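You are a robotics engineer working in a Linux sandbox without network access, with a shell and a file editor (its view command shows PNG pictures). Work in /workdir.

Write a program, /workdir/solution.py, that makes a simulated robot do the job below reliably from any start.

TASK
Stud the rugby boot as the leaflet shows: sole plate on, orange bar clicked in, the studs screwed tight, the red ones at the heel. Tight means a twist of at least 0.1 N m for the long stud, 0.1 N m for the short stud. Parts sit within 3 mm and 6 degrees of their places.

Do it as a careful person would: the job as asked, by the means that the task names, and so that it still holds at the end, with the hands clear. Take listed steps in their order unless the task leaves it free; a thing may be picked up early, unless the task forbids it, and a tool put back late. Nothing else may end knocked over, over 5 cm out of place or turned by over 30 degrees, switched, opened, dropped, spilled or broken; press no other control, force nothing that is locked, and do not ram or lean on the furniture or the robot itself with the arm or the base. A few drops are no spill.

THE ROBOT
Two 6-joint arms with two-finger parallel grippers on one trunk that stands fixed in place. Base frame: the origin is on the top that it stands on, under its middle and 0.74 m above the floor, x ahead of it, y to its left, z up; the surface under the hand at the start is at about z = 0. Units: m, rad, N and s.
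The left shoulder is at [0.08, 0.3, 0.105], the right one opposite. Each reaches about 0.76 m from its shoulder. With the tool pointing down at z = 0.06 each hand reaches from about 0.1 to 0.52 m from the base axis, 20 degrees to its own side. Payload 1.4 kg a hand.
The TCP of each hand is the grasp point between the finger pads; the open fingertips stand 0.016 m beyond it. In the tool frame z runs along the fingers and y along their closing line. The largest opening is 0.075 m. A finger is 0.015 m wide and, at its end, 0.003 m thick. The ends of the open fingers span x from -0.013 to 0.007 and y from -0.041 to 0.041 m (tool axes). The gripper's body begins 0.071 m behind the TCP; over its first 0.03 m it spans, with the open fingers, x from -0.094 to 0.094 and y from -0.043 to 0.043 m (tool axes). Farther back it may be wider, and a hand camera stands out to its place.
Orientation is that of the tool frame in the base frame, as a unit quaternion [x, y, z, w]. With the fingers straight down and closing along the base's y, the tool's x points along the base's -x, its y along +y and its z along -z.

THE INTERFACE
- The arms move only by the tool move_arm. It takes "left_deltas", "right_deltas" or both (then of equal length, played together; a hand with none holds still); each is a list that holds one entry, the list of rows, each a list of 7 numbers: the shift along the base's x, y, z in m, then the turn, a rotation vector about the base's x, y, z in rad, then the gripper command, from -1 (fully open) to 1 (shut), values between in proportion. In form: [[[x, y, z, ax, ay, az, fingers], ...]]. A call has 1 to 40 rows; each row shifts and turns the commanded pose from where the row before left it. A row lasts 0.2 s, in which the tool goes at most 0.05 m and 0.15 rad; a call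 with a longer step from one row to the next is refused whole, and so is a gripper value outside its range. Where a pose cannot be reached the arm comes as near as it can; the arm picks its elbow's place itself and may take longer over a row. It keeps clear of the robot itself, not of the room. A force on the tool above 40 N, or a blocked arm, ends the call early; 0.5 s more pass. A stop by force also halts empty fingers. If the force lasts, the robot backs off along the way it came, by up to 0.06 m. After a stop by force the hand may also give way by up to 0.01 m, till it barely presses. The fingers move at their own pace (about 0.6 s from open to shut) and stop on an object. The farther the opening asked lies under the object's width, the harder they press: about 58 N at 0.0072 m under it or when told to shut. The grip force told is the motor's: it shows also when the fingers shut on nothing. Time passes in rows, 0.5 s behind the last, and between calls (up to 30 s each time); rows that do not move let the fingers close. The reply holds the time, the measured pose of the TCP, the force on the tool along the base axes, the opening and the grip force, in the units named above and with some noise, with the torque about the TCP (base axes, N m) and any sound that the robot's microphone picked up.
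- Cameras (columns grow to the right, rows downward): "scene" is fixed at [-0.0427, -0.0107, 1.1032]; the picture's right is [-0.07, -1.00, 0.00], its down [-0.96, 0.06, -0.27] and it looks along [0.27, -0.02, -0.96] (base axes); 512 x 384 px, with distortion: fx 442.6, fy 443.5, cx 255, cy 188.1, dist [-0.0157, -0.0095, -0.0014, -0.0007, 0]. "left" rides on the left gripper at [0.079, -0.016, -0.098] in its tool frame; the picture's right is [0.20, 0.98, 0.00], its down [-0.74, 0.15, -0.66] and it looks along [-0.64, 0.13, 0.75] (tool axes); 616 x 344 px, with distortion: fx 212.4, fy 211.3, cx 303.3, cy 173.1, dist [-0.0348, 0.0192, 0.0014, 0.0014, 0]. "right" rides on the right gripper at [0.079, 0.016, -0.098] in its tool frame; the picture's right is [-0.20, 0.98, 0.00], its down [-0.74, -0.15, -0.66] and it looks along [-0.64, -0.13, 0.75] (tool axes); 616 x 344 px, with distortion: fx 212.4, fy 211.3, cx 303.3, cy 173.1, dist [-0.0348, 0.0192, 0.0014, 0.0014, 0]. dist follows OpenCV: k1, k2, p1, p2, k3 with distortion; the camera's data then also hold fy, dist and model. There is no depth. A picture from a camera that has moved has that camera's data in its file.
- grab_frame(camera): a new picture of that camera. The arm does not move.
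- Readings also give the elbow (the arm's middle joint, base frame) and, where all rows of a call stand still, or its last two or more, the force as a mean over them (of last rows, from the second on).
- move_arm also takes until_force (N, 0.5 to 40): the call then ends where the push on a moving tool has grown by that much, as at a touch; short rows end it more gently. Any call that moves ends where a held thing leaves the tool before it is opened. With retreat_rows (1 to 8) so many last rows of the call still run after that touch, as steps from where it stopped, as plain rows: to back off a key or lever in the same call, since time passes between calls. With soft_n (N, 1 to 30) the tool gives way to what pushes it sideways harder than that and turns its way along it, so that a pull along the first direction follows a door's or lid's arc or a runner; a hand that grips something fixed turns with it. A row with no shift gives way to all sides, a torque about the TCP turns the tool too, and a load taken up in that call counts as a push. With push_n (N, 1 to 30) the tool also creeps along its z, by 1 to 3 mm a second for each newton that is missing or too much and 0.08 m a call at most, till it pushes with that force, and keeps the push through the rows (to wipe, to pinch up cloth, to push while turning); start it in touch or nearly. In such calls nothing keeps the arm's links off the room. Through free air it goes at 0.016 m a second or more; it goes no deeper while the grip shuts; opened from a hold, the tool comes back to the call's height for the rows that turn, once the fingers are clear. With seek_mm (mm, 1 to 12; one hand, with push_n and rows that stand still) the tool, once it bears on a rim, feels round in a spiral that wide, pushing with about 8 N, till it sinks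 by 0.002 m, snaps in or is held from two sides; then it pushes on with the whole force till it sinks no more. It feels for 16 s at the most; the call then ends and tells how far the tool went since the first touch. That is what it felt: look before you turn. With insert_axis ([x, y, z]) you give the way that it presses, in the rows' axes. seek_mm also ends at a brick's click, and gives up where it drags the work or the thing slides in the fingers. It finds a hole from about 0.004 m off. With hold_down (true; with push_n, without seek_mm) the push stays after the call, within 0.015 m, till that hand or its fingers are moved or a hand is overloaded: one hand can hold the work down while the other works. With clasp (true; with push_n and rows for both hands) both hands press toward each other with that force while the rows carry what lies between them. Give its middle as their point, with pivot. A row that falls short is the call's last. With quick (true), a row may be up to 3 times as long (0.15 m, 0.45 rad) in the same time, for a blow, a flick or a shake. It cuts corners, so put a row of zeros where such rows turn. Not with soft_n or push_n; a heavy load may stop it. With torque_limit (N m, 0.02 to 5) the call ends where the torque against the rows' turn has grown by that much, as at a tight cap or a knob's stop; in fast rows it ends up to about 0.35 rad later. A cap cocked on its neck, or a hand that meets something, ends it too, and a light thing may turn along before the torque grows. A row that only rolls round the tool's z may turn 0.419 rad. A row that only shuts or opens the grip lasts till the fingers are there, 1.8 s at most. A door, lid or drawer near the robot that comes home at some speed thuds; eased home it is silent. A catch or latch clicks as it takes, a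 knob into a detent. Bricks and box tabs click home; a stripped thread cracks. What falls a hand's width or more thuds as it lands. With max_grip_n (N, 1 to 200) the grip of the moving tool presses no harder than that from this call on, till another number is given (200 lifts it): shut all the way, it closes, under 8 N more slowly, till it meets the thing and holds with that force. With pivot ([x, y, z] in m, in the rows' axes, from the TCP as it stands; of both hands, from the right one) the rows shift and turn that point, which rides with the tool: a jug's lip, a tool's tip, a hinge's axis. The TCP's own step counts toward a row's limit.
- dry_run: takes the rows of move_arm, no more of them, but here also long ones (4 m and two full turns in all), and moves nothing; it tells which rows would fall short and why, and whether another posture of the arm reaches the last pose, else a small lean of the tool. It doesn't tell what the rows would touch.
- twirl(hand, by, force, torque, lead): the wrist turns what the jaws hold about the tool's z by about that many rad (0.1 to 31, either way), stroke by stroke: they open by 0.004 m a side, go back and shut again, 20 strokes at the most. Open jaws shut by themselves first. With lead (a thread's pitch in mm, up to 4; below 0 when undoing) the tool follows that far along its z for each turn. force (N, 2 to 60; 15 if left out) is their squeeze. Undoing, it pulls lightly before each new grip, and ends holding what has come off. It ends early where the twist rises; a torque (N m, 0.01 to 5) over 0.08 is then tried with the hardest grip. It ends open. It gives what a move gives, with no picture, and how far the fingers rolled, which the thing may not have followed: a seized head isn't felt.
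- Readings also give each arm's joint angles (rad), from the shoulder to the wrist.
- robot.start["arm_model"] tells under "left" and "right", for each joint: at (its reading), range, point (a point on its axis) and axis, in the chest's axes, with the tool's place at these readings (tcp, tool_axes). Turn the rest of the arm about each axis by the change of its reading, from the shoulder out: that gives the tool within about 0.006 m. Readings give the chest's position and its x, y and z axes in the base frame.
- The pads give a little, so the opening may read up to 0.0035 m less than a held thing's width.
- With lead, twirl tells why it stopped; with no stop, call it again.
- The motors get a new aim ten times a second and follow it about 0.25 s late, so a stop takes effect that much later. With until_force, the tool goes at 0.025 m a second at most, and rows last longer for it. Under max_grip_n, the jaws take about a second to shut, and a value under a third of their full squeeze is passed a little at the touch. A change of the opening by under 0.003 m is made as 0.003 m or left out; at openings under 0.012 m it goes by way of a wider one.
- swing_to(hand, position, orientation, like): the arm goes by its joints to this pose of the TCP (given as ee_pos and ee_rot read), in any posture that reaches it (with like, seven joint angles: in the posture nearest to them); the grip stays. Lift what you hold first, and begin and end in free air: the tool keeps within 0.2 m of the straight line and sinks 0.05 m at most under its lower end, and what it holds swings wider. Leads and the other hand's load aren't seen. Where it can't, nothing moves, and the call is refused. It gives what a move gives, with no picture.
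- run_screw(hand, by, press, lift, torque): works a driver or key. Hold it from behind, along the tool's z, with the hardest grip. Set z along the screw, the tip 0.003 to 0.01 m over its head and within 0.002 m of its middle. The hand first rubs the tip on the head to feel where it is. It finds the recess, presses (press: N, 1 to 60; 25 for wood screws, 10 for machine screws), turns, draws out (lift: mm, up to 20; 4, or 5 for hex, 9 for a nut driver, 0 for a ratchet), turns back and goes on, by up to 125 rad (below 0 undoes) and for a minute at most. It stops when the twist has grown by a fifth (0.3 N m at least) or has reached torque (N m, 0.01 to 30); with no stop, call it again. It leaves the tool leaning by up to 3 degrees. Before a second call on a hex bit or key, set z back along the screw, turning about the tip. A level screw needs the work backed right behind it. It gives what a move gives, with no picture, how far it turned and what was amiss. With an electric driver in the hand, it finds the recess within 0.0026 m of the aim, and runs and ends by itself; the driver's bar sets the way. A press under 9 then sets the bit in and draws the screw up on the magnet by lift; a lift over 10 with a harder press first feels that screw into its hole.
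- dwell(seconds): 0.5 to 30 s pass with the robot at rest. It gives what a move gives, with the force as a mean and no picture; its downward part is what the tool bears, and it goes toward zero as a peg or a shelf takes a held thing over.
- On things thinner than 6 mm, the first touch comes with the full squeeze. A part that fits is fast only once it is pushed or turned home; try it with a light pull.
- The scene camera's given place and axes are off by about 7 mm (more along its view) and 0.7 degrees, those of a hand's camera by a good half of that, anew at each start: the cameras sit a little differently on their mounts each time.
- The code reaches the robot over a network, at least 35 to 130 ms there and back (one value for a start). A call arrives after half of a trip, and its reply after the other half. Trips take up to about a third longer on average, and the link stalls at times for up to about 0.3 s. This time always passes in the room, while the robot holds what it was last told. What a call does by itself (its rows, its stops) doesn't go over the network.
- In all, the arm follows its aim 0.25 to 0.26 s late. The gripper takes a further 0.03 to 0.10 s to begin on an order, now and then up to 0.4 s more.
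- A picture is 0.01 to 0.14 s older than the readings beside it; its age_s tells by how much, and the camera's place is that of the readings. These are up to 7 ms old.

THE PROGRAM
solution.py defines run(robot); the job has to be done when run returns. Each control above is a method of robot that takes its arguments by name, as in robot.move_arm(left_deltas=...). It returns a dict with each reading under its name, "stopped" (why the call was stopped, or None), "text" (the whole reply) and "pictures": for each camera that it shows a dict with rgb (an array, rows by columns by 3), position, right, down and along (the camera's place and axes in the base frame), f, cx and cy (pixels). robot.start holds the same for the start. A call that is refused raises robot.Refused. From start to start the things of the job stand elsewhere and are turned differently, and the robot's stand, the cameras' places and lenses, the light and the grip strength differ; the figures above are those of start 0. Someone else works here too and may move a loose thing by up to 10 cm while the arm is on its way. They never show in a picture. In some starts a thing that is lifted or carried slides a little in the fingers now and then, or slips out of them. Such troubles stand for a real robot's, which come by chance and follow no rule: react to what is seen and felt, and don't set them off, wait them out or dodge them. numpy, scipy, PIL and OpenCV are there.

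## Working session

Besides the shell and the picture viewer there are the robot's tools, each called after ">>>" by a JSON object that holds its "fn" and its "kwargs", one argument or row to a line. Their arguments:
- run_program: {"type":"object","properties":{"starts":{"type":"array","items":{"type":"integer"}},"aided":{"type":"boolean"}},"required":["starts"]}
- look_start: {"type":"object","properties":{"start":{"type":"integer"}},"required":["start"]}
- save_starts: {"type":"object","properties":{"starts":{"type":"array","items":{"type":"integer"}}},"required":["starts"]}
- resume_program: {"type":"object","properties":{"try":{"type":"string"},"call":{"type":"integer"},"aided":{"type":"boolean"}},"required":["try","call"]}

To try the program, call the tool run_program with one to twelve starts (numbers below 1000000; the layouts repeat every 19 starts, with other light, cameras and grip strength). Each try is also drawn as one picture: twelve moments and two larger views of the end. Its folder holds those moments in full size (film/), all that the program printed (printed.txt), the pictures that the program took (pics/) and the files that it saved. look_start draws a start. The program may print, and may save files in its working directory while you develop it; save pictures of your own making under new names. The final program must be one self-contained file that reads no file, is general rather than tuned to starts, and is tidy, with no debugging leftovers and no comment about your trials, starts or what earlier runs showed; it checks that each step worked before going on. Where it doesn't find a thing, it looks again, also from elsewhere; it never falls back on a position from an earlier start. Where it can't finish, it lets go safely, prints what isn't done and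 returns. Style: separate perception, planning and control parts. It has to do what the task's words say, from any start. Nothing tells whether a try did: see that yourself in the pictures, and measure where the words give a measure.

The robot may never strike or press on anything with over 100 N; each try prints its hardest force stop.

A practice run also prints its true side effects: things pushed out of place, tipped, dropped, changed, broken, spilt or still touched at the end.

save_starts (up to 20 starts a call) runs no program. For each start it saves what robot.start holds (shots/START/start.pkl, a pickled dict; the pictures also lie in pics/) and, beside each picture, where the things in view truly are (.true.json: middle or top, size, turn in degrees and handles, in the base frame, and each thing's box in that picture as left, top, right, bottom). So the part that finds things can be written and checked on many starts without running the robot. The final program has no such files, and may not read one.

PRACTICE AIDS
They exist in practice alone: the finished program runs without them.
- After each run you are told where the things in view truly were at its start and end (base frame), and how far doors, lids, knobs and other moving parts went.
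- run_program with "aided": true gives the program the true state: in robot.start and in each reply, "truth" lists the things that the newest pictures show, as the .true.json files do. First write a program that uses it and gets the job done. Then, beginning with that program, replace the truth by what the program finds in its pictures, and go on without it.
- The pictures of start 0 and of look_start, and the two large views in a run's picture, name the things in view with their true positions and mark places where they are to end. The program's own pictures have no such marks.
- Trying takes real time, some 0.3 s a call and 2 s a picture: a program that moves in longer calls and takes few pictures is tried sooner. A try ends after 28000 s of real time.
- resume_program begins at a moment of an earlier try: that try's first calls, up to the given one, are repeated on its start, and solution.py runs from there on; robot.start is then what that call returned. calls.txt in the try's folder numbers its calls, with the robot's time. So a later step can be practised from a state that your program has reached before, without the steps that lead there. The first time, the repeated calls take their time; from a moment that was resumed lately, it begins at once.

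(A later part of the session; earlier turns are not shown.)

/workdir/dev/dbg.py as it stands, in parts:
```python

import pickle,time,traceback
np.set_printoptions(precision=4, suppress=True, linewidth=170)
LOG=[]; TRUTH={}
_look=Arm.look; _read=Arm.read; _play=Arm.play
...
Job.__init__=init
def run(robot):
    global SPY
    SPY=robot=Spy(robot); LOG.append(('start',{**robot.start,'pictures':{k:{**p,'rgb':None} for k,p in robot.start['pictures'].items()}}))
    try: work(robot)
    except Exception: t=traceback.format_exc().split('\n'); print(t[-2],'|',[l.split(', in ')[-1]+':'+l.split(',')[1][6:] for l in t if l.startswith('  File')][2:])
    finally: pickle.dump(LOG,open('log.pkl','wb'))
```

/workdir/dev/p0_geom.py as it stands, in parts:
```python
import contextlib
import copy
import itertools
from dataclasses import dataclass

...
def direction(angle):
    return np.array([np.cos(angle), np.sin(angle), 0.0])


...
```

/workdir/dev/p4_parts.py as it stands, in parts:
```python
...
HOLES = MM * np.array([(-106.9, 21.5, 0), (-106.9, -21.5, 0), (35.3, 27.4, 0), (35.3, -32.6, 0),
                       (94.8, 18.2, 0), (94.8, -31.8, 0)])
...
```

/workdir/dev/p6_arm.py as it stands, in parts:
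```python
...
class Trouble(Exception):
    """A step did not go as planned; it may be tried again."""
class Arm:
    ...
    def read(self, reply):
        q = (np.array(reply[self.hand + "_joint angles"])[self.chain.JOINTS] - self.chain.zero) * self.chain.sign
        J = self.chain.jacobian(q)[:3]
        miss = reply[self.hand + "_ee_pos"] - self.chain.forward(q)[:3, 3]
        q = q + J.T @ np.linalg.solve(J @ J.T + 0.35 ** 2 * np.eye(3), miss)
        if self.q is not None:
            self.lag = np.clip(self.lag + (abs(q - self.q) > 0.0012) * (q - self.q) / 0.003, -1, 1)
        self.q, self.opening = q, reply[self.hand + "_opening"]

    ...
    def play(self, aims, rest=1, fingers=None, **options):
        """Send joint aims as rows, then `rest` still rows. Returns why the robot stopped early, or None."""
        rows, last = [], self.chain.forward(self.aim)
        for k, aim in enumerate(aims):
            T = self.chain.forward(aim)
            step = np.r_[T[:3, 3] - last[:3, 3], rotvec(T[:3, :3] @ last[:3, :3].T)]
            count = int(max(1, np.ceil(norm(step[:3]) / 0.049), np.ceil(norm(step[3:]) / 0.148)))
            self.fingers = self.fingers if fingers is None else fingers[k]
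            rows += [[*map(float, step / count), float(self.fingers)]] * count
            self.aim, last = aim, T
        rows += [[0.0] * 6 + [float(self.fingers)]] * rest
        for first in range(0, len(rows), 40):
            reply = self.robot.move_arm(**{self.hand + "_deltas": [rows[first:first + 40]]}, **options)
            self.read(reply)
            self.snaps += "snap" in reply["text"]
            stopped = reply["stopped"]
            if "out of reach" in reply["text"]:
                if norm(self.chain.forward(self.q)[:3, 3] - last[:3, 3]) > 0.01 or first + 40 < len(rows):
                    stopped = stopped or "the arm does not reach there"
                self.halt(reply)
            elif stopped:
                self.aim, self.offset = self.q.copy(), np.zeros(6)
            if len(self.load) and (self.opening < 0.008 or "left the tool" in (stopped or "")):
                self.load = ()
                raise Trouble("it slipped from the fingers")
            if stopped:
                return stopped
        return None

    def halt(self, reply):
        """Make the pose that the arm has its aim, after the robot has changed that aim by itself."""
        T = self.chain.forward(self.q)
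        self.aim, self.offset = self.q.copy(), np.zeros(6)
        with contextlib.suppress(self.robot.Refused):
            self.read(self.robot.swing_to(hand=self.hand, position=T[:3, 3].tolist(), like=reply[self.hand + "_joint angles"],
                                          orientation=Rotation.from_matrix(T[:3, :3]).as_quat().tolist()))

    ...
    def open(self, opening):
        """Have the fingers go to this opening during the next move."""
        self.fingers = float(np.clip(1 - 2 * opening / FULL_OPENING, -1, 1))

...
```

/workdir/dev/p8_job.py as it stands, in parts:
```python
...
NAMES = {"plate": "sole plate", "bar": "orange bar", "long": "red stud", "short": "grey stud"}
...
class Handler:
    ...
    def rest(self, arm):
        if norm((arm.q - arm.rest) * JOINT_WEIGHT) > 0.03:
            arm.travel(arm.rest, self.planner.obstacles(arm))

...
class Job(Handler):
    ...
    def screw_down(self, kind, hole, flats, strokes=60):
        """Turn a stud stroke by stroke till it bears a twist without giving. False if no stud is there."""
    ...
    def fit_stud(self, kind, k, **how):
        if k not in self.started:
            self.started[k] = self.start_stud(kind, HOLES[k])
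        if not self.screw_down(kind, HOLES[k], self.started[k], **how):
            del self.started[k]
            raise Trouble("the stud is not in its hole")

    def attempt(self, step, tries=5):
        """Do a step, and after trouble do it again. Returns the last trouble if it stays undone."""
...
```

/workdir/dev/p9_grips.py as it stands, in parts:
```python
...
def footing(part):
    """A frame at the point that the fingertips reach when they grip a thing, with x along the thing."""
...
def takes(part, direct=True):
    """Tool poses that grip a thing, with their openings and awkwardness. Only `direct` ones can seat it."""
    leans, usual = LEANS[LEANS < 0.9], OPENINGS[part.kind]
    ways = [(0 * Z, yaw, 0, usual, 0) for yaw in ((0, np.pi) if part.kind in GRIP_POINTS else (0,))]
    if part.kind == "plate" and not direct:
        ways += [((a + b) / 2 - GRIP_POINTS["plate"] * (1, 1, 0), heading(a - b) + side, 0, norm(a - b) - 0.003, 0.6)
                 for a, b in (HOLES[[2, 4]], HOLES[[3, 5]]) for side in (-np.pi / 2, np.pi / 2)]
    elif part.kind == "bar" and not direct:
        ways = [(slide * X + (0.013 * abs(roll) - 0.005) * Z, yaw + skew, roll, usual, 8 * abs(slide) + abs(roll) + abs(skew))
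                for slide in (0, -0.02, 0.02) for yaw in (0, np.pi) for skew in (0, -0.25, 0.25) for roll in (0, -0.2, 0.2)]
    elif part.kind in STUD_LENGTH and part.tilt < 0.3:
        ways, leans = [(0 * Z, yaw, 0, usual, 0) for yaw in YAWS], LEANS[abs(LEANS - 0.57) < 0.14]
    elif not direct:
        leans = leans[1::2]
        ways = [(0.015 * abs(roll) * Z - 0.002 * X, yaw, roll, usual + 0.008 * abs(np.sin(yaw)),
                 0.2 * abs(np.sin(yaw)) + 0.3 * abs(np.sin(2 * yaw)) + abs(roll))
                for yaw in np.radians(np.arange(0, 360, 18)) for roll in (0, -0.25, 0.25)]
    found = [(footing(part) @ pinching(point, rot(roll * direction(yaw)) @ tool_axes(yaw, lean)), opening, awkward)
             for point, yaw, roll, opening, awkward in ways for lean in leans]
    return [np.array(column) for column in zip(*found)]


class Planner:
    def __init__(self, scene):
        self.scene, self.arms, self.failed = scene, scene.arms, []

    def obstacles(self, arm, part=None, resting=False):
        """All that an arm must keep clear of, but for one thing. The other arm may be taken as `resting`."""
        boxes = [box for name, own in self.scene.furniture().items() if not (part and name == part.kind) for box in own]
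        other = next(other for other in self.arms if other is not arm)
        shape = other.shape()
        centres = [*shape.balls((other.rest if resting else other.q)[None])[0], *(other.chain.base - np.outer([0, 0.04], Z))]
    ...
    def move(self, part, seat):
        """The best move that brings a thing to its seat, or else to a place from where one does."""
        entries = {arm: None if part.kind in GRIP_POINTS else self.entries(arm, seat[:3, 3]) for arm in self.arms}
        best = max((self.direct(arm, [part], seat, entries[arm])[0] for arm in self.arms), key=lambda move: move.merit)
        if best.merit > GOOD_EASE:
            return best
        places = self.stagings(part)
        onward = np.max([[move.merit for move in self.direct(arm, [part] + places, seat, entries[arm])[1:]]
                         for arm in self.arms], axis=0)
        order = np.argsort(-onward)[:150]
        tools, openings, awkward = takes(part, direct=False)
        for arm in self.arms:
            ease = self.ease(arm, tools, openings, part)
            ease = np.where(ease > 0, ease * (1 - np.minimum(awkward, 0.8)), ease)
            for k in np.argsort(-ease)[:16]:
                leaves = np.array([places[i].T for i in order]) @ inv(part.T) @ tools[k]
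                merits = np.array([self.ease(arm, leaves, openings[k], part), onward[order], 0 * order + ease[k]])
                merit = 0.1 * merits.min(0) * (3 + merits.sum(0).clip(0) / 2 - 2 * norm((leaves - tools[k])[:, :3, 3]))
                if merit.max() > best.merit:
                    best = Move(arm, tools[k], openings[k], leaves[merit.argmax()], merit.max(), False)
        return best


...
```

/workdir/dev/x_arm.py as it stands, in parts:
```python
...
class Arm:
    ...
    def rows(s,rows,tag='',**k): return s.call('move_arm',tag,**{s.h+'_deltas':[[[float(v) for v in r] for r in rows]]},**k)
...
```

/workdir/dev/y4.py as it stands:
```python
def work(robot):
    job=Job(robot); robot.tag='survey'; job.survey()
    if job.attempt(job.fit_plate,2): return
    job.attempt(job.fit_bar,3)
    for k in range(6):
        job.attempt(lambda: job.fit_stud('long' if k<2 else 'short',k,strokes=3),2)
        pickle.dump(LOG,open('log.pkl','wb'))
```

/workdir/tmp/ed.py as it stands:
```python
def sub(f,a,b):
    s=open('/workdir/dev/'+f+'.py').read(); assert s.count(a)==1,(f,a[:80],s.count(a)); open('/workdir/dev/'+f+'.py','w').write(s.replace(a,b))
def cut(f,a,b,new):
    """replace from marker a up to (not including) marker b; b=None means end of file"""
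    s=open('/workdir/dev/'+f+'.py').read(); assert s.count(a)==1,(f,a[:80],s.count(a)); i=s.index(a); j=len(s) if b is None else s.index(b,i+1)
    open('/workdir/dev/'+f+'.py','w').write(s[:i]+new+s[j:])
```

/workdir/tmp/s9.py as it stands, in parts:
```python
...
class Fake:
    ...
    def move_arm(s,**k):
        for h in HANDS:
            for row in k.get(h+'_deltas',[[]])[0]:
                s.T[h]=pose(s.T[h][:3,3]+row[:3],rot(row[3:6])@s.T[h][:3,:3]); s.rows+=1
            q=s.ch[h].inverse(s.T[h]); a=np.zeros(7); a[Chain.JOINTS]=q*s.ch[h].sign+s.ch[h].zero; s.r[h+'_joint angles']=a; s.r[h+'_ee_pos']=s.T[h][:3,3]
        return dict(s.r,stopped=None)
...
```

```bash
cd /workdir; cat dev/p8_job.py
```

```text
# ======================================================================================
# Control: fetching things
# ======================================================================================

# Joint vectors of the left arm with the hand above everything and its camera on the table.
OVERVIEWS = np.array([(-0.5, -0.4, 1.33, 1.5, 0, 0), (-0.35, 0, 1.15, 1.5, -0.7, 1.9),
                      (0.35, -0.2, 1.3, 1.5, -0.5, 1.8), (-0.7, -0.2, 1.2, 1.5, 0.6, -1.8)])
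HOVER = 0.04
WIDTHS = {"plate": (0.038, 0.052), "bar": (0.011, 0.018), "long": (0.013, 0.031), "short": (0.013, 0.027)}
NAMES = {"plate": "sole plate", "bar": "orange bar", "long": "red stud", "short": "grey stud"}


def note(*a):
    pass


class Handler:
    """Looks for things, picks them up and lays them down, one arm at a time."""

    def __init__(self, robot):
        self.arms = [Arm(robot, hand) for hand in HANDS]
        self.scene = Scene(robot, self.arms)
        self.planner = Planner(self.scene)
        self.carried, self.turn = None, 0

    def rest(self, arm):
        if norm((arm.q - arm.rest) * JOINT_WEIGHT) > 0.03:
            arm.travel(arm.rest, self.planner.obstacles(arm))

    def go(self, arm, goal, part=None):
        """Take an arm to a joint vector, with the other arm out of its way."""
        self.rest(next(other for other in self.arms if other is not arm))
        arm.travel(goal, self.planner.obstacles(arm, part))

    def hover(self, arm, T, height=HOVER, part=None):
        self.go(arm, arm.motors(shifted(T, height * Z)), part)

    def look(self, arm):
        view = self.scene.look(arm)
        self.scene.refresh(view, empty=not len(arm.load))
        return view

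    def go_look(self, point, distance, arms=None, **how):
        """A picture of a point by the arm that gets it most easily; None if neither can."""
        options = [(arm, *self.planner.viewpoint(arm, point, distance, **how)) for arm in arms or self.arms]
        arm, goal, cost = min(options, key=lambda option: option[2])
        if not np.isfinite(cost):
            return None
        arm.open(FULL_OPENING)
        self.go(arm, goal)
        return self.look(arm)

    def overview(self):
        """Pictures of the whole table, each time from somewhat different places. The arms begin and end at rest."""
        views, sway = [self.scene.look()], np.sin(2.4 * self.turn) * np.array([0.15, 0, 0, 0, 0.1, 0])
        self.turn += 1
        for arm in self.arms:
            arm.open(FULL_OPENING)
            for q in OVERVIEWS + sway:
                arm.drive(paced(arm.chain, [arm.q, q * MIRROR[arm.hand]], 0.04), rest=2)
                views.append(self.scene.look(arm))
            arm.drive(paced(arm.chain, [arm.q, arm.rest], 0.04))
        return views

    def survey(self):
        """Find the large things, and look at the boot from all sides."""
        for arm in self.arms:
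            if norm((arm.q - arm.rest) * JOINT_WEIGHT) > 0.03:
                lifted = np.minimum(arm.q, [9, -0.25, 9, 9, 9, 9])
                arm.drive(paced(arm.chain, [arm.q, lifted, arm.rest], 0.035))
        for _ in range(3):
            self.scene.take_in(self.overview())
            if len(self.scene.things) == len(KINDS):
                break
        if "boot" not in self.scene.things:
            raise Trouble("the boot is not in sight")
        for arm in self.arms[::-1]:
            for side in (-1.2, 0.8):
                self.go_look(self.scene.frame("boot")[:3, 3], 0.24, [arm], side=side * MIRROR[arm.hand][0], slant=0.8)

    def leads(self, kind):
        """Places at which to look for a thing: first those known, then those that new overviews show."""
        yield from self.scene.places(kind)
        for _ in range(2):
            note("overview", kind)
            for arm in self.arms:
                self.rest(arm)
            self.scene.take_in_again(self.overview())
            yield from self.scene.places(kind) + self.scene.hints.get(kind, [])

    def find(self, kind):
        """Look closely at the likeliest places of a thing till it is seen."""
        for point in self.leads(kind):
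            view = self.go_look(point, 0.26 if kind == "plate" else 0.17)
            part = view and self.scene.inspect(view, kind, point)
            if not part or kind in PIECES:
                self.scene.forget(kind, point)
            if part:
                self.scene.remember(kind, part.middle)
                return part
            note("not there", kind, point)
        raise Trouble(f"no {NAMES[kind]} is in sight")

    def approach(self, part, move):
        """Hover over a thing and look again. Returns it as it is now, and whether the move still suits it."""
        move.arm.open(move.opening)
        self.hover(move.arm, move.take, part=part)
        seen = self.scene.inspect(self.look(move.arm), part.kind, part.middle, part)
        if seen is None:
            note("gone", part)
            return self.find(part.kind), False
        seen = facing_like(seen, part)
        change = untwist(inv(footing(part)) @ footing(seen))
        move.take = footing(seen) @ inv(footing(part)) @ move.take
        return seen, norm(change[:3]) < 0.008 and norm(change[3:]) < 0.2 and abs(seen.tilt - part.tilt) < 0.3

    def pick(self, part, move):
        """Grip a thing and lift it. Returns its pose in the tool frame."""
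        arm, T = move.arm, part.T
        arm.line(shifted(move.take, 0.008 * Z))
        miss = arm.settle(move.take, [PINCH], 0.008, 0.0012, 3)
        if part.kind == "plate" and part.ground < 0.004:
            arm.line(shifted(move.take, -0.003 * Z), 0.004, touching=True)
        elif part.kind in STUD_LENGTH and part.tilt > 0.3 and move.take[2, 0] > 0.2:
            arm.line(shifted(move.take, -0.004 * Z), 0.004, touching=True)
            floor = apply(arm.tool, [TIP_HEEL, *TIP_CORNERS])[:, 2].min() - part.ground
            T = shifted(T, np.clip(floor, -0.004, 0.004) * Z)
            note("floor", floor)
        else:
            arm.line(move.take, 0.004)
            arm.settle(move.take, [PINCH], 0, 0.002, 2)
        note("at part", part, miss, apply(arm.tool, PINCH) - apply(move.take, PINCH))
        arm.grip(0)
        held = centred(inv(arm.tool) @ T, part.kind)
        note("gripped", arm.opening)
        if not WIDTHS[part.kind][0] < arm.opening < WIDTHS[part.kind][1]:
            self.let_go(arm, move.opening)
            raise Trouble(f"the fingers missed the {NAMES[part.kind]}")
        self.scene.forget(part.kind, part.middle)
        arm.load, self.carried = load_balls(part.kind, held), (part, move, held)
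        arm.rise(HOVER, 0.008)
        return held

    def let_go(self, arm, opening):
        arm.load, self.carried = (), None
        arm.grip(opening)
        arm.rise(HOVER, 0.01)

    def put_down(self, T):
        """Lay what is carried down with the tool in pose T."""
        part, move, held = self.carried
        arm = move.arm
        self.hover(arm, T)
        arm.line(shifted(T, 0.006 * Z))
        arm.line(shifted(T, -0.002 * Z), 0.003, touching=True)
        part = Part(part.kind, arm.tool @ held, 0.0)
        if part.kind == "plate":
            self.scene.place_plate(part.T)
        self.scene.remember(part.kind, part.middle)
        self.let_go(arm, move.opening)
        self.look(arm)

    def fetch(self, kind, seat):
        """Get a thing in hand with a grip that can put it in its seat, a pose that `seat()` tells."""
        part = self.find(kind)
        for _ in range(8):
            move = self.planner.move(part, seat())
            note("plan", part, move)
            try:
                if move.merit < 0:
                    raise Trouble(f"there is no way to grip the {NAMES[kind]}")
                if kind == "plate" and move.final and not self.scene.covered():
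                    self.hover(move.arm, move.leave)
                    self.look(move.arm)
                part, suits = self.approach(part, move)
                if not suits:
                    continue
                self.pick(part, move)
            except Trouble:
                self.planner.failed.append(move)
                self.scene.remember(kind, part.middle, first=False)
                raise
            if move.final:
                return move
            self.put_down(move.leave)
            part = self.find(kind)
        raise Trouble(f"the {NAMES[kind]} could not be taken")

    def present(self):
        """Hold what is carried over its seat and look at both. Returns its pose in the tool frame."""
        part, move, held = self.carried
        arm = move.arm
        self.hover(arm, move.leave, HOVER + 0.01)
        if part.kind == "plate":
            seen = self.scene.plate_in_hand(self.scene.look(arm), held)
        else:
            first = self.look(arm)
            arm.line(shifted(move.leave, 0.03 * Z))
            seen = self.scene.part_in_hand([first, self.look(arm)], part.kind, held)
        note("in hand", part.kind, held, seen, arm.tool, self.scene.score / 1000)
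        if seen is None:
            raise Trouble("the sole plate does not sit right in the fingers")
        self.carried = part, move, seen
        return seen

    def recover(self):
        """After trouble: put what is in hand back where it was, or else let go of it low down, and get clear."""
        self.turn += 1
        if self.carried and len(self.carried[1].arm.load):
            arm, take = self.carried[1].arm, self.carried[1].take
            try:
                arm.rise(0.02)
                self.put_down(take)
            except Trouble:
                arm.lower(max(apply(arm.tool, PINCH)[2] - 0.02, 0.001), step=0.01, until_force=10)
        self.carried = None
        for arm in self.arms:
            if norm((arm.q - arm.rest) * JOINT_WEIGHT) > 0.03:
                self.let_go(arm, max(arm.opening + 0.012, STROKE_OPENING))
                self.rest(arm)


# ======================================================================================
# Control: the job
# ======================================================================================

BAR_SEAT = pose(SLOT - PLATE_THICKNESS * Z)
TWIST = 0.25          # N m, at which a stud counts as tight


class Job(Handler):
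    def __init__(self, robot):
        super().__init__(robot)
        self.started = {}

    def set_in(self, arm, T, spots):
        """Lower the plate over the inserts, where it is in tool pose T, and wiggle it if it catches on them."""
        def height():
            return (apply(arm.tool, spots) - apply(T, spots))[:, 2]

        arm.line(shifted(T, (PLATE_THICKNESS + 0.004) * Z), 0.008)
        miss = arm.settle(T, spots, PLATE_THICKNESS + 0.003, 0.0005, 6)
        note("hover", miss, arm.landing(T, spots)[0].mean(0))
        arm.lower(height().mean() + 0.003, step=0.002)
        note("lowered", (apply(arm.tool, spots) - apply(T, spots)).mean(0), height())
        for size in (0.002, 0.003, 0.004, 0.005):
            if height().max() < 0.45 * PLATE_THICKNESS:
                break
            level, middle = shifted(T, height().mean() * Z), apply(T, spots).mean(0)
            sway = [turned(shifted(level, size * direction(angle)), 3 * size * np.sin(1.5 * angle) * Z, middle)
                    for angle in np.arange(12) * np.pi / 3]
            arm.follow(np.array(sway + [level]), push=-1.5 * Z)
            note("wiggled", (apply(arm.tool, spots) - apply(T, spots)).mean(0), height())

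    def fit_plate(self):
        move = self.fetch("plate", lambda: self.scene.frame("boot"))
        arm, held = move.arm, self.present()
        self.set_in(arm, self.scene.frame("boot") @ inv(held), apply(held, HOLES[[0, 1, 4, 5]]))
        self.scene.place_plate(arm.tool @ held)
        self.let_go(arm, move.opening)
        self.look(arm)
        off = apply(inv(self.scene.frame("boot")) @ self.scene.frame("plate"), HOLES) - HOLES
        note("plate off", off.mean(0), off[:, 2], "plate" in self.scene.in_sight)
        if "plate" not in self.scene.in_sight or off[:, 2].max() > 0.0015 or norm(off).max() > 0.003:
            raise Trouble("the sole plate has not dropped over the inserts")

    def tuck_in(self, arm, seat, held):
        """Dip one corner of the bar into the slot, slide it into the slot's corner, and lay the bar down."""
        seat = facing_like(Part("bar", seat, 0), Part("bar", arm.tool @ held, 0)).T
        end = np.sign(held[0, 0])

        def tool(side, inward, height, pitch, roll):
            corner, R = MM * np.array([30 * end, 7 * side, 0]), rot(end * pitch * Y) @ rot(-side * roll * X)
            return seat @ at(corner + MM * np.array([-end * inward[0], -side * inward[1], height]), R, corner) @ inv(held)

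        side = max((-1, 1), key=lambda side: arm.chain.slack(arm.motors(tool(side, (5, 2), 8, 0.18, 0.12))))
        corner, dipped = apply(held, MM * np.array([30 * end, 7 * side, 0])), tool(side, (5, 2), 5, 0.18, 0.12)
        along, across = end * seat[:3, 0], side * seat[:3, 1]
        arm.line(shifted(dipped, 0.006 * Z), 0.008)
        miss = arm.settle(dipped, [corner], 0.005, 0.0007, 4)
        def where(): return apply(inv(seat) @ arm.tool, corner) * (end, side, 1) - (0.03, 0.007, 0), untwist(inv(seat) @ arm.tool @ held)[3:]
        note("hover", miss, *where())
        arm.lower((apply(arm.tool, corner) - apply(dipped, corner))[2] + 0.003, corner)
        note("dipped", *where())
        last = dipped
        for shape, push in ((((4, -0.5), 2, 0.18, 0.12), across), (((3, -0.5), 1, 0.18, 0), across),
                            (((-1, 0), 1, 0.18, 0), 1.5 * along), (((-1, 0), 1, 0, 0), along)):
            T = tool(side, *shape)
            arm.follow(between(last, T, 0.002 if shape[2] == 0.18 and shape[3] else 0.004, corner), push=push - 1.5 * Z, spot=corner)
            last = T
            note("tucked", *where())

    def fit_bar(self):
        def seat():
            return self.scene.frame("plate") @ BAR_SEAT

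        move = self.fetch("bar", seat)
        arm, snaps = move.arm, move.arm.snaps
        for _ in range(4):
            held = self.present()
            self.tuck_in(arm, seat(), held)
            if arm.snaps == snaps:
                arm.press(apply(held, 0.002 * Z), 36)
            if arm.snaps > snaps:
                break
            arm.rise(0.02)
        else:
            raise Trouble("the orange bar has not clicked in")
        self.scene.fitted("bar", seat())
        self.let_go(arm, move.opening)
        note("bar done")

    def taps(self, arm, T, tip):
        """Tap with a stud's shank round its place in tool pose T, first beside it for the height. Yields where it drops in."""
        search, levels, skids = HoleSearch(yaw_of(T)), [], [0 * Z]
        offset, gap = 0.0045 * direction(yaw_of(T) + np.pi / 2), 0.006
        arm.line(shifted(T, offset + gap * Z), 0.008, tip)
        for _ in range(20):
            target = shifted(T, offset - np.mean(skids, axis=0) + (np.median(levels[:3]) if levels else -0.001) * Z)
            arm.settle(target, [tip], gap, 0.0005 if levels else 0.001, 2)
            aim = arm.landing(target, [tip])[0][0] + apply(target, tip) - apply(T, tip)
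            arm.lower((apply(arm.tool, tip) - apply(target, tip))[2] + 0.004, tip)
            spot = apply(arm.tool, tip) - apply(T, tip)
            note("tap", offset[:2], aim[:2], spot, arm.q - arm.aim)
            if levels and spot[2] < np.median(levels[-5:]) - 0.001:
                yield
            levels.append(spot[2])
            skids.append(0.5 * (spot - aim) * (1, 1, 0))
            for place, surely in ((spot, 0.8), ((spot + aim) / 2, 0.6), (offset, 0.3)):
                search.missed(place, surely)
            offset, gap = search.likeliest(), 0.003
            arm.lower(-gap, tip)

    def catch_thread(self, arm, T, tip):
        """Turn a stud that is in its hole a little way, and try with a light pull whether its thread holds."""
        point = apply(arm.tool, tip)
        start = at(point, T[:3, :3], tip)
        arm.follow(np.array([turned(start, -angle * Z, point) for angle in np.linspace(0, CATCH, 18)]), push=-2.5 * Z)
        note("turned", apply(arm.tool, tip) - point)
        rise = (apply(arm.bear(2.0 * Z), tip) - point)[2]
        note("pulled", rise)
        if rise > 0.005:
            arm.line(shifted(start, 0.008 * Z), spot=tip)
        return rise <= 0.005

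    def start_stud(self, kind, hole):
        """Set a stud in its hole so that it holds. Returns a tool yaw at which the fingers face its flats."""
        def seat():
            return self.scene.frame("plate") @ pose(hole)

        move = self.fetch(kind, seat)
        arm = move.arm
        for _ in range(3):
            held = self.present()
            tip = apply(held, -SHANK * Z)
            T = at(seat()[:3, 3], tool_axes(yaw_of(move.leave), np.arctan2(-held[0, 2], -held[2, 2])), tip)
            if any(self.catch_thread(arm, T, tip) for _ in self.taps(arm, T, tip)):
                break
            arm.rise(0.015)
        else:
            raise Trouble("the stud's thread does not catch")
        flats = yaw_of(arm.tool) + np.pi / 6 * (arm.opening > ON_CORNERS)
        self.let_go(arm, move.opening)
        note("started", flats)
        return flats

    def screw_down(self, kind, hole, flats, strokes=60):
        """Turn a stud stroke by stroke till it bears a twist without giving. False if no stud is there."""
        seat = self.scene.frame("plate") @ pose(hole)
        arm, yaw, lean, _ = max(((arm, *self.planner.stroke(arm, seat[:3, 3])) for arm in self.arms),
                                key=lambda plan: min(plan[3], 1.2) + 0.3 * (norm(plan[0].q - plan[0].rest) > 0.2))

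        def tool(angle):
            return pinching(centre + STROKE_HEIGHT * Z, tool_axes(angle, lean))

        def turn(first, last, step):
            way = wrap(last - first)
            return np.array([tool(first + part) for part in np.linspace(0, way, int(abs(way) / step) + 2)[1:]])

        centre, first = seat[:3, 3], yaw - (yaw - flats + 0.05) % STROKE
        arm.open(STROKE_OPENING)
        self.hover(arm, tool(first))
        view = self.look(arm)
        seat = self.scene.frame("plate") @ pose(hole)
        seen = self.scene.on_plate(view, kind, flat_pose(*seat[:2, 3], flats, seat[2, 3] + ENTERED))
        note("standing", arm.hand, yaw, lean, None if seen is None else seen[:3, 3] - seat[:3, 3], self.scene.score / 1000)
        centre = seat[:3, 3].copy()
        arm.line(tool(first), 0.006)
        for count in range(strokes):
            for _ in range(3):
                miss = apply(arm.tool, PINCH) - apply(tool(first), PINCH)
                note("ready", count, miss)
                if norm(miss[:2]) < (0.003 if count else 0.0015) and abs(miss[2]) < 0.002:
                    break
                arm.correct(tool(first), [PINCH], 0)
            stopped = arm.follow(turn(first, yaw - STROKE, 0.14 if count < 28 else 0.07), touching=True, grip=0, torque_limit=TWIST)
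            reached = yaw_of(arm.tool)
            note("stroke", count, apply(arm.tool, PINCH) - apply(tool(reached), PINCH), arm.opening, wrap(reached - yaw + STROKE), bool(stopped))
            if arm.opening < WIDTHS[kind][0]:
                self.let_go(arm, STROKE_OPENING)
                return False
            if stopped:
                stopped = arm.follow(turn(reached, reached - 0.2, 0.03), touching=True, torque_limit=0.8 * TWIST)
                note("tight", bool(stopped), wrap(reached - yaw_of(arm.tool)))
                if stopped and wrap(reached - yaw_of(arm.tool)) < 0.12:
                    break
            arm.follow(turn(yaw_of(arm.tool), yaw, 0.14), grip=STROKE_OPENING)
            first = yaw
        else:
            if strokes > 50:
                raise Trouble("the stud does not get tight")
        self.scene.fitted(kind, seat)
        self.let_go(arm, STROKE_OPENING)
        return True

    def fit_stud(self, kind, k, **how):
        if k not in self.started:
            self.started[k] = self.start_stud(kind, HOLES[k])
        if not self.screw_down(kind, HOLES[k], self.started[k], **how):
            del self.started[k]
            raise Trouble("the stud is not in its hole")

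    def attempt(self, step, tries=5):
        """Do a step, and after trouble do it again. Returns the last trouble if it stays undone."""
        for _ in range(tries):
            try:
                return step()
            except Trouble as trouble:
                last = trouble
                note("trouble", str(trouble))
                try:
                    self.recover()
                except Trouble as worse:
                    note("worse", str(worse))
        return last
```

```bash
cd /workdir; cat tmp/u2.py; echo ------; cat tmp/u1.py; echo -----; cat tmp/ed.py; echo ----; cat tmp/n.py; ls tries 2>/dev/null | tail -5; ls
```

```text
exec(open('/workdir/tmp/u1.py').read().split("if __name__")[0])
n,idx=map(int,sys.argv[1:3])
for i,(job,P,seat) in enumerate(steps(n)):
    if i==idx: break
pl=job.planner; print(P.kind,P.middle)
for arm in job.arms:
    obs=pl.obstacles(arm,P,True); res=[]
    for yaw in np.radians(np.arange(0,360,15)):
        op=0.032+0.008*abs(np.sin(yaw)); sh=arm.shape(op,())
        par=[(sl,roll,le) for sl in (-0.004,0,0.004) for roll in (0,-0.15,0.15,-0.3,0.3) for le in LEANS[LEANS<0.9]]
        T=np.array([footing(P)@pinching(0.015*abs(r)*Z-0.002*X+sl*direction(yaw),rot(r*direction(yaw))@tool_axes(yaw,le)) for sl,r,le in par])
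        q=arm.motors(T); q2=arm.motors(pose(0.04*Z)@T); slack=np.minimum(arm.chain.slack(q),arm.chain.slack(q2)); ok=np.flatnonzero(slack>0)
        if not len(ok): continue
        g=np.minimum(sh.gaps(q[ok],obs),sh.gaps(q2[ok],obs)); e=np.minimum((g/sh.margins).min(1),slack[ok]/0.1); j=e.argmax(); k=(g[j]/sh.margins).argmin()
        res.append((e[j],f"{arm.hand} yaw {np.degrees(yaw):.0f} slide {par[ok[j]][0]} roll {par[ok[j]][1]} lean {np.degrees(par[ok[j]][2]):.0f} ease {e[j]:.2f} slack {slack[ok[j]]:.2f} fingers {g[j,:28].min()*1000:.1f} hand {g[j,28:47].min()*1000:.1f} arm {g[j,47:].min()*1000:.1f}"))
    for e,s in sorted(res,reverse=True)[:5]: print(s)
------
exec(open('/workdir/tmp/r.py').read())
NAME={'long':'long stud','short':'short stud','bar':'torsion bar'}; KN={v:k for k,v in NAME.items()}
def world(n):
    f=[f for f in sorted(glob.glob('/workdir/tmp/sv_*.pkl')) if int(f.split('start')[1][:-4])%19==n][-1]
    d=pickle.load(open(f,'rb')); st=pickle.load(open(f'/workdir/shots/{n}/start.pkl','rb')); job=Job(FakeRobot(st)); sc=job.scene
    h=[t for t in d['truth'] if t['name']=='stud holder'][0]; off=(np.array(h['centre'])-d['things0']['holder'][:3,3])*(1,1,0)
    for k,T in d['things0'].items(): sc.things[k]=Thing(k,shifted(T,off),[1]*6)
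    sc.fixtures['rest']=[Box(sc.frame('plate'),*e) for e in PLATE_REST]; sc.fixtures['board']=[Box(sc.frame('boot'),*BACKBOARD)]
    for a in job.arms: a.q=a.rest
    parts=[]
    for t in d['truth']:
        k=KN.get(t['name'])
        if not k: continue
        c=np.array(t['centre']); yaw=np.radians(66 if n==5 and t['tilt']==104 else t['yaw'])
        if any(norm((p.middle-c)[:2])<0.012 for p in parts): continue
        if k=='bar': P=Part(k,flat_pose(*c[:2],yaw),0)
        elif t['tilt']<10: P=Part(k,flat_pose(*c[:2],yaw,0.015),0.015)
        else: P=Part(k,flat_pose(*c[:2],yaw)@PIECES[k].lying(t['tilt'],30),0)
        parts.append(P)
    return job,sorted(parts,key=lambda p:['bar','long','short'].index(p.kind))
def lean(T): return np.degrees(np.arctan2(-T[2,0],-T[2,2]))
def explain(pl,m,P):
    out=f"{P.kind} {(P.middle[:2]*1000).round()} yawoff {np.degrees(wrap(heading(np.cross(m.take[:3,1],Z))-heading(P.T[:,0 if P.kind in GRIP_POINTS else 2]))):.0f} roll {m.take[2,1]:.2f}"
    for T in (m.take,m.leave):
        q=m.arm.motors(np.array([T,shifted(T,0.04*Z)])); sh=m.arm.shape(m.opening,()); obs=pl.obstacles(m.arm,P,True); sl=m.arm.chain.slack(q).min()
        out+=f' | slack {sl:.2f}'
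        if sl>-0.5:
            g=sh.gaps(q,obs); r=(g/sh.margins); i,k=np.unravel_index(r.argmin(),r.shape); b=sh.balls(q)[i,k]; d=[o.distance(b[None])[0]-sh.radii[k] for o in obs]
            out+=f' gap {g[i,k]*1000:.1f} ball {k}'+(str(sh.tool[k,:3].round(3)) if k<len(sh.tool) else '')+(f' obs {np.argmin(d)}/{len(d)}' if min(d)<g[i,k]+1e-6 else ' self/table')
    return out
def steps(n):
    job,parts=world(n); sc=job.scene; B=sc.frame('boot'); h=0
    for i,P in enumerate([Part('plate',sc.frame('plate'),0.012)]+parts):
        sc.spots={k:[p.middle for p in parts[max(i-1,0):] if p.kind==k] for k in PIECES}
        seat=B if P.kind=='plate' else B@BAR_SEAT if P.kind=='bar' else B@pose(HOLES[min(h,5)])
        yield job,P,seat
        if P.kind=='plate': sc.things['plate'].T=B
        else: sc.fitted(P.kind,seat); h+=P.kind!='bar'
if __name__=='__main__':
  only=[a for a in sys.argv[1:] if not a.isdigit()]
  for n in [int(a) for a in sys.argv[1:] if a.isdigit()] or range(19):
    line=f'{n:2d} '; why=[]; t0=time.time()
    for job,P,seat in steps(n):
        if only and P.kind not in only: continue
        pl=job.planner; m=pl.move(P,seat); line+=f"|{P.kind[0]}{np.degrees(P.tilt):.0f} {m.arm.hand[0].upper()}{m.merit:.1f} {lean(m.take):.0f}>"+(f"{lean(m.leave):.0f}" if m.final else 'ST')
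        if m.merit<0.2: why.append(explain(pl,m,P))
    print(line,'%.0fs'%(time.time()-t0),*['\n      '+w for w in why],flush=True)
-----
def sub(f,a,b):
    s=open('/workdir/dev/'+f+'.py').read(); assert s.count(a)==1,(f,a[:80],s.count(a)); open('/workdir/dev/'+f+'.py','w').write(s.replace(a,b))
def cut(f,a,b,new):
    """replace from marker a up to (not including) marker b; b=None means end of file"""
    s=open('/workdir/dev/'+f+'.py').read(); assert s.count(a)==1,(f,a[:80],s.count(a)); i=s.index(a); j=len(s) if b is None else s.index(b,i+1)
    open('/workdir/dev/'+f+'.py','w').write(s[:i]+new+s[j:])
----
# usage: n.py run [tagfilter...]   compact view of notes
import pickle,sys,numpy as np
from scipy.spatial.transform import Rotation
NAME={'long':'long stud','short':'short stud','bar':'torsion bar','plate':'sole plate'}
def lean(T): return np.degrees(np.arctan2(-T[2,0],-T[2,2]))
def f(x):
    if x is None or isinstance(x,(str,bool,int,np.bool_)): return str(x)
    if isinstance(x,dict):
        if 'hand' in x: return f"{x['hand'][0].upper()} m{x['merit']:.2f} {lean(x['take']):.0f}>{lean(x['leave']):.0f}{'' if x['final'] else ' ST '+str((x['leave'][:2,3]*1000).round().astype(int).tolist())}"
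        T=x['T']; a=T[:,0] if x['kind'] in('bar','plate') else T[:,2]
        return f"{x['kind']}{(x['middle']*1000).round().astype(int).tolist()} y{np.degrees(np.arctan2(a[1],a[0])):.0f} t{np.degrees(np.arccos(min(T[2,2],1))):.0f} s{x['score']:.0f}"
    x=np.asarray(x,float)
    if x.shape==(4,4): return f"T{(x[:3,3]*1000).round(1).tolist()}{np.degrees(Rotation.from_matrix(x[:3,:3]).as_euler('yxz')).round(1).tolist()}"
    return str((x*1000).round(1).tolist()).replace(' ','')
for run in sys.argv[1].split(','):
    L=pickle.load(open(f'/workdir/runs/{run}/log.pkl','rb')); kind=None; print('==',run); P=None
    for k,e in L:
        if k!='note': continue
        for x in e['a']:
            if isinstance(x,dict) and 'kind' in x: kind=x['kind']
            if isinstance(x,dict) and 'hand' in x: hand=x['hand']
        if len(sys.argv)>2 and not any(e['tag'].startswith(t) for t in sys.argv[2:]): continue
        if e['tag']=='stroke' and e['a'][0]%35 and not e['a'][4]: continue
        if e['tag']=='tap': e['a']=e['a'][1:3]
        a=e['a']; P=e['tools'][hand][:3,3] if kind else None
        if e['tag']=='plan': P=a[0]['middle']
        if e['tag']=='in hand' and a[2] is not None: D=np.linalg.inv(a[1])@a[2]; a=[a[0],D]+a[4:]
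        ts=[t for t in e['truth'] if kind and t['name']==NAME[kind]]; s=''
        if ts: t=min(ts,key=lambda t:np.linalg.norm(np.array(t['centre'])-P)); s=f" || {[round(c*1000) for c in t['centre']]} y{t['yaw']:.0f} t{t['tilt']}"
        print(f"{e['clock']:.0f} {e['tag']}:",*map(f,a),s)
dev
mk
mkx
parts.txt
pics
runs
shots
solution.py
start0
tmp
```

```bash
cd /workdir; cat > tmp/e.py <<'EOF'
exec(open('/workdir/tmp/ed.py').read())
cut('p9_grips','''    elif not direct:
        leans = leans[1::2]''','''    found = [(footing(part)''','''    elif not direct:
        ways = [(0.015 * abs(roll) * Z - 0.002 * X + slide * direction(yaw), yaw, roll, usual + 0.008 * (abs(np.sin(yaw)) > 0.6),
                 0.2 * abs(np.sin(yaw)) + 0.3 * abs(np.sin(2 * yaw)) + abs(roll) + 30 * abs(slide))
                for yaw in np.radians(np.arange(0, 360, 15)) for roll in 0.15 * np.arange(-2, 3) for slide in (0, -0.004, 0.004)]
''')
sub('p9_grips','''class Planner:
''','''def varied(tools, merit, count):
    """The indices of the best of some poses, without those that are turned much like a better one."""
    chosen, merit = [], merit.copy()
    while len(chosen) < count and merit.max() > 0:
        chosen.append(merit.argmax())
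        merit[(tools[:, :3, :3] * tools[chosen[-1], :3, :3]).sum((1, 2)) > 1 + 2 * np.cos(0.16)] = 0
    return chosen


class Planner:
''')
sub('p9_grips','for k in np.argsort(-ease)[:16]:','for k in varied(tools, ease, 16):')
EOF
python tmp/e.py && ./mk dev/y4.py && (time python tmp/u1.py 0 1 2 3 4 5 6 7 8 9 > tmp/o1.txt & time python tmp/u1.py 10 11 12 13 14 15 16 17 18 > tmp/o2.txt; wait; cat tmp/o1.txt tmp/o2.txt)
```

```text
 0 |p0 L1.2 30>30|b0 R1.3 35>35|l100 R0.3 -15>ST|l0 R1.1 35>35|s90 L0.5 10>ST|s90 R1.0 -30>60|s90 R0.4 20>ST|s90 R0.4 20>ST 22s
 1 |p0 L0.2 -0>ST|b0 L1.3 35>35|l0 R1.3 40>40|l100 R0.8 -30>70|s90 R1.0 -30>60|s90 R0.9 -25>65|s0 R1.3 25>25|s90 R0.7 -10>80 3s
 2 |p0 R0.1 45>ST|b0 L0.7 15>ST|l100 R0.3 0>ST|l100 L0.3 30>ST|s106 L0.6 -30>75|s0 R1.2 25>25|s90 R0.5 -5>ST|s90 R0.4 -10>ST 21s 
      plate [ 734. -160.] yawoff 91 roll 0.00 | slack 0.25 gap 3.4 ball 14[ 0.004 -0.03   0.014] obs 10/21 | slack 1.11 gap 5.7 ball 44[-0.044  0.    -0.14 ] obs 15/21
 3 |p0 L1.2 30>30|b0 L1.3 35>35|l0 R0.6 25>ST|l100 R0.4 20>ST|s90 L0.5 30>ST|s90 R0.5 20>ST|s0 R1.3 25>25|s0 R1.3 25>25 52s
 4 |p0 L0.2 10>ST|b0 L1.3 35>35|l0 L1.3 35>35|l100 R0.8 -30>70|s90 R0.5 30>ST|s90 R0.5 -10>80|s90 R0.4 20>ST|s90 R0.5 20>ST 19s
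 5 |p0 L1.2 25>25|b0 L0.5 -15>ST|l100 R0.3 40>ST|l104 R0.1 5>ST|s0 L1.2 25>25|s0 L1.1 25>25|s90 R0.5 20>ST|s90 R0.5 25>ST 21s 
      long [ 130. -232.] yawoff -75 roll -0.30 | slack 0.21 gap 1.1 ball 0[0.004 0.022 0.014] self/table | slack 0.29 gap 1.1 ball 0[0.004 0.022 0.014] self/table
 6 |p0 L1.2 30>30|b0 L1.2 40>40|l0 L1.2 35>35|l100 R0.3 -5>ST|s90 R0.6 -25>65|s90 R0.7 -30>60|s90 R0.4 20>ST|s90 R1.0 -30>60 9s
 7 |p0 L0.2 25>ST|b0 L1.2 45>45|l100 L0.3 20>ST|l0 L1.2 25>25|s90 L1.0 -30>60|s90 L0.7 -10>80|s90 L0.8 -20>70|s90 R1.0 -30>60 7s
 8 |p0 L0.3 25>25|b0 R0.8 45>45|l100 R0.1 -10>ST|l100 R0.7 -25>75|s90 L0.4 20>ST|s90 R0.4 -20>ST|s90 R0.7 -15>75|s90 R0.9 -25>65 16s 
      long [ 350. -223.] yawoff -75 roll -0.15 | slack 0.16 gap 1.8 ball 0[0.004 0.022 0.014] self/table | slack 0.60 gap 1.8 ball 0[0.004 0.022 0.014] self/table
 9 |p0 L1.2 30>30|b0 L1.1 45>45|l100 R0.3 20>ST|l100 R0.8 -30>70|s0 R1.4 30>30|s0 R1.4 30>30|s90 R0.5 20>ST|s90 L0.5 -10>80 9s
10 |p0 L1.2 30>30|b0 L1.3 35>35|l100 R0.8 -30>70|l100 R0.8 -30>70|s90 R0.5 -0>ST|s90 R0.5 15>ST|s0 R1.3 25>25|s90 R0.7 -15>75 15s
11 |p0 L1.0 35>35|b0 L0.5 -30>ST|l100 R0.4 35>ST|l100 R0.4 20>ST|s0 L1.3 25>25|s0 L1.3 25>25|s90 L0.4 35>ST|s90 R1.0 -30>60 19s
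12 |p0 L0.2 -5>ST|b0 R0.4 -30>ST|l100 R0.3 30>ST|l100 R0.6 -25>75|s0 R1.2 25>25|s90 R0.5 20>ST|s90 R0.5 10>ST|s90 R0.5 20>ST 27s
13 |p0 L1.2 30>30|b0 L1.3 35>35|l100 R0.3 0>ST|l100 R0.4 20>ST|s90 L0.8 -20>70|s90 R0.4 10>ST|s90 R0.5 20>ST|s90 R0.8 -20>70 20s
14 |p0 L1.1 35>35|b0 R1.3 35>35|l100 R0.4 15>ST|l0 R1.2 25>25|s90 R0.4 25>ST|s0 R1.2 25>25|s90 R0.7 -10>80|s90 R0.5 10>ST 16s
15 |p0 L1.0 35>35|b0 L1.2 45>45|l100 R0.4 -30>70|l100 R0.4 20>ST|s90 R0.3 45>ST|s90 L0.5 20>ST|s0 R1.3 30>30|s0 R1.3 25>25 20s
16 |p0 L1.2 30>30|b0 L1.3 35>35|l100 R0.3 5>ST|l100 R0.8 -30>70|s90 R0.5 20>ST|s112 R0.1 20>ST|s90 R0.5 10>ST|s90 R0.7 -15>75 18s 
      short [ 256. -294.] yawoff -135 roll 0.00 | slack 0.48 gap 1.2 ball 3[-0.011  0.022  0.003] obs 19/27 | slack 0.40 gap 3.2 ball 0[0.004 0.022 0.014] self/table
17 |p0 L0.2 0>ST|b0 L0.4 -15>ST|l100 R0.3 -5>ST|l100 R0.1 -15>ST|s90 L0.4 -0>ST|s90 R0.3 -25>ST|s0 R1.2 25>25|s0 R1.2 25>25 24s 
      long [ 130. -255.] yawoff 30 roll 0.00 | slack 0.27 gap 0.8 ball 14[ 0.004 -0.018  0.014] self/table | slack 0.34 gap 2.6 ball 14[ 0.004 -0.018  0.014] self/table
18 |p0 L1.2 30>30|b0 L0.6 -20>ST|l100 R0.3 20>ST|l100 R0.7 -20>80|s0 R1.3 30>30|s90 R0.5 20>ST|s90 R0.4 20>ST|s90 R0.4 10>ST 23s
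real	3m0.635s
user	2m58.732s
sys	0m1.536s

real	3m2.593s
user	5m59.955s
sys	0m2.523s
```

```bash
cd /workdir; cat > tmp/e.py <<'EOF'
exec(open('/workdir/tmp/ed.py').read())
sub('p0_geom','import copy\n','import copy\nimport functools\n')
sub('p6_arm','''        q = (np.array(reply[self.hand + "_joint angles"])[self.chain.JOINTS] - self.chain.zero) * self.chain.sign
''','''        self.angles = reply[self.hand + "_joint angles"]
        q = (np.array(self.angles)[self.chain.JOINTS] - self.chain.zero) * self.chain.sign
''')
sub('p6_arm','''            reply = self.robot.move_arm(**{self.hand + "_deltas": [rows[first:first + 40]]}, **options)
''','''            try:
                reply = self.robot.move_arm(**{self.hand + "_deltas": [rows[first:first + 40]]}, **options)
            except self.robot.Refused as refusal:
                self.halt()
                raise Trouble(str(refusal)) from refusal
''')
sub('p6_arm','self.halt(reply)','self.halt()')
sub('p6_arm','def halt(self, reply):','def halt(self):')
sub('p6_arm','like=reply[self.hand + "_joint angles"]','like=self.angles')
sub('p6_arm','after the robot has changed that aim by itself','where the robot has not taken the aim that was sent')
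sub('p8_job','''def screw_down(self, kind, hole, flats, strokes=60):''','''def screw_down(self, kind, hole, flats):''')
sub('p8_job','for count in range(strokes):','for count in range(MOST_STROKES):')
sub('p8_job','''            if strokes > 50:
                raise Trouble("the stud does not get tight")''','''            raise Trouble("the stud does not get tight")''')
sub('p8_job','''def fit_stud(self, kind, k, **how):''','''def fit_stud(self, kind, k):''')
sub('p8_job','self.started[k], **how):','self.started[k]):')
sub('p8_job','''TWIST = 0.25          # N m, at which a stud counts as tight
''','''STUDS = ("long", "long", "short", "short", "short", "short")          # for HOLES, from heel to toe
TWIST = 0.25          # N m, at which a stud counts as tight
MOST_STROKES = 60
''')
sub('p8_job','''    def go(self, arm, goal, part=None):''','''    def park(self):
        for arm in self.arms:
            self.rest(arm)

    def go(self, arm, goal, part=None):''')
sub('p8_job','''            for arm in self.arms:
                self.rest(arm)
            self.scene.take_in_again''','''            self.park()
            self.scene.take_in_again''')
open('/workdir/dev/p8_job.py','a').write('''

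def run(robot):
    job = Job(robot)
    steps = [("find the boot", job.survey), ("put the sole plate on", job.fit_plate), ("click the orange bar in", job.fit_bar)]
    steps += [(f"screw a {NAMES[kind]} tight in hole {k + 1}", functools.partial(job.fit_stud, kind, k))
              for k, kind in enumerate(STUDS)]
    for k, (_, step) in enumerate(steps):
        trouble = job.attempt(step)
        if trouble:
            print(f"Stopped: {trouble}. Not done:", "; ".join(name for name, _ in steps[k:]))
            break
    else:
        print("The boot is studded.")
    job.attempt(job.park)
''')
s=open('/workdir/dev/dbg.py').read()
s=s.replace('import pickle,time,traceback\n','import pickle,time,traceback\nwork=run\n')
open('/workdir/dev/dbg.py','w').write(s)
EOF
python tmp/e.py && ./mk && df -h /workdir | tail -1; du -sh runs; ls runs | tail -30 | tr '\n' ' '; du -sh runs/038_start19/*
```

```text
/dev/vda        252G  3.6G   78G   5% /
1.6G	runs
030_start3 030_start4 031_start4 032_start4 033_start1 033_start11 033_start12 033_start13 033_start14 033_start2 033_start4 033_start5 033_start6 033_start7 033_start8 033_start9 034_start11 035_start11 036_start1 037_start1 038_start13 038_start15 038_start16 038_start17 038_start18 038_start19 038_start22 038_start29 038_start6 038_start7 12K	runs/038_start19/calls.txt
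2.7M	runs/038_start19/film
1.4M	runs/038_start19/film.png
20M	runs/038_start19/log.pkl
20M	runs/038_start19/pics
0	runs/038_start19/printed.txt
112K	runs/038_start19/solution.py
```

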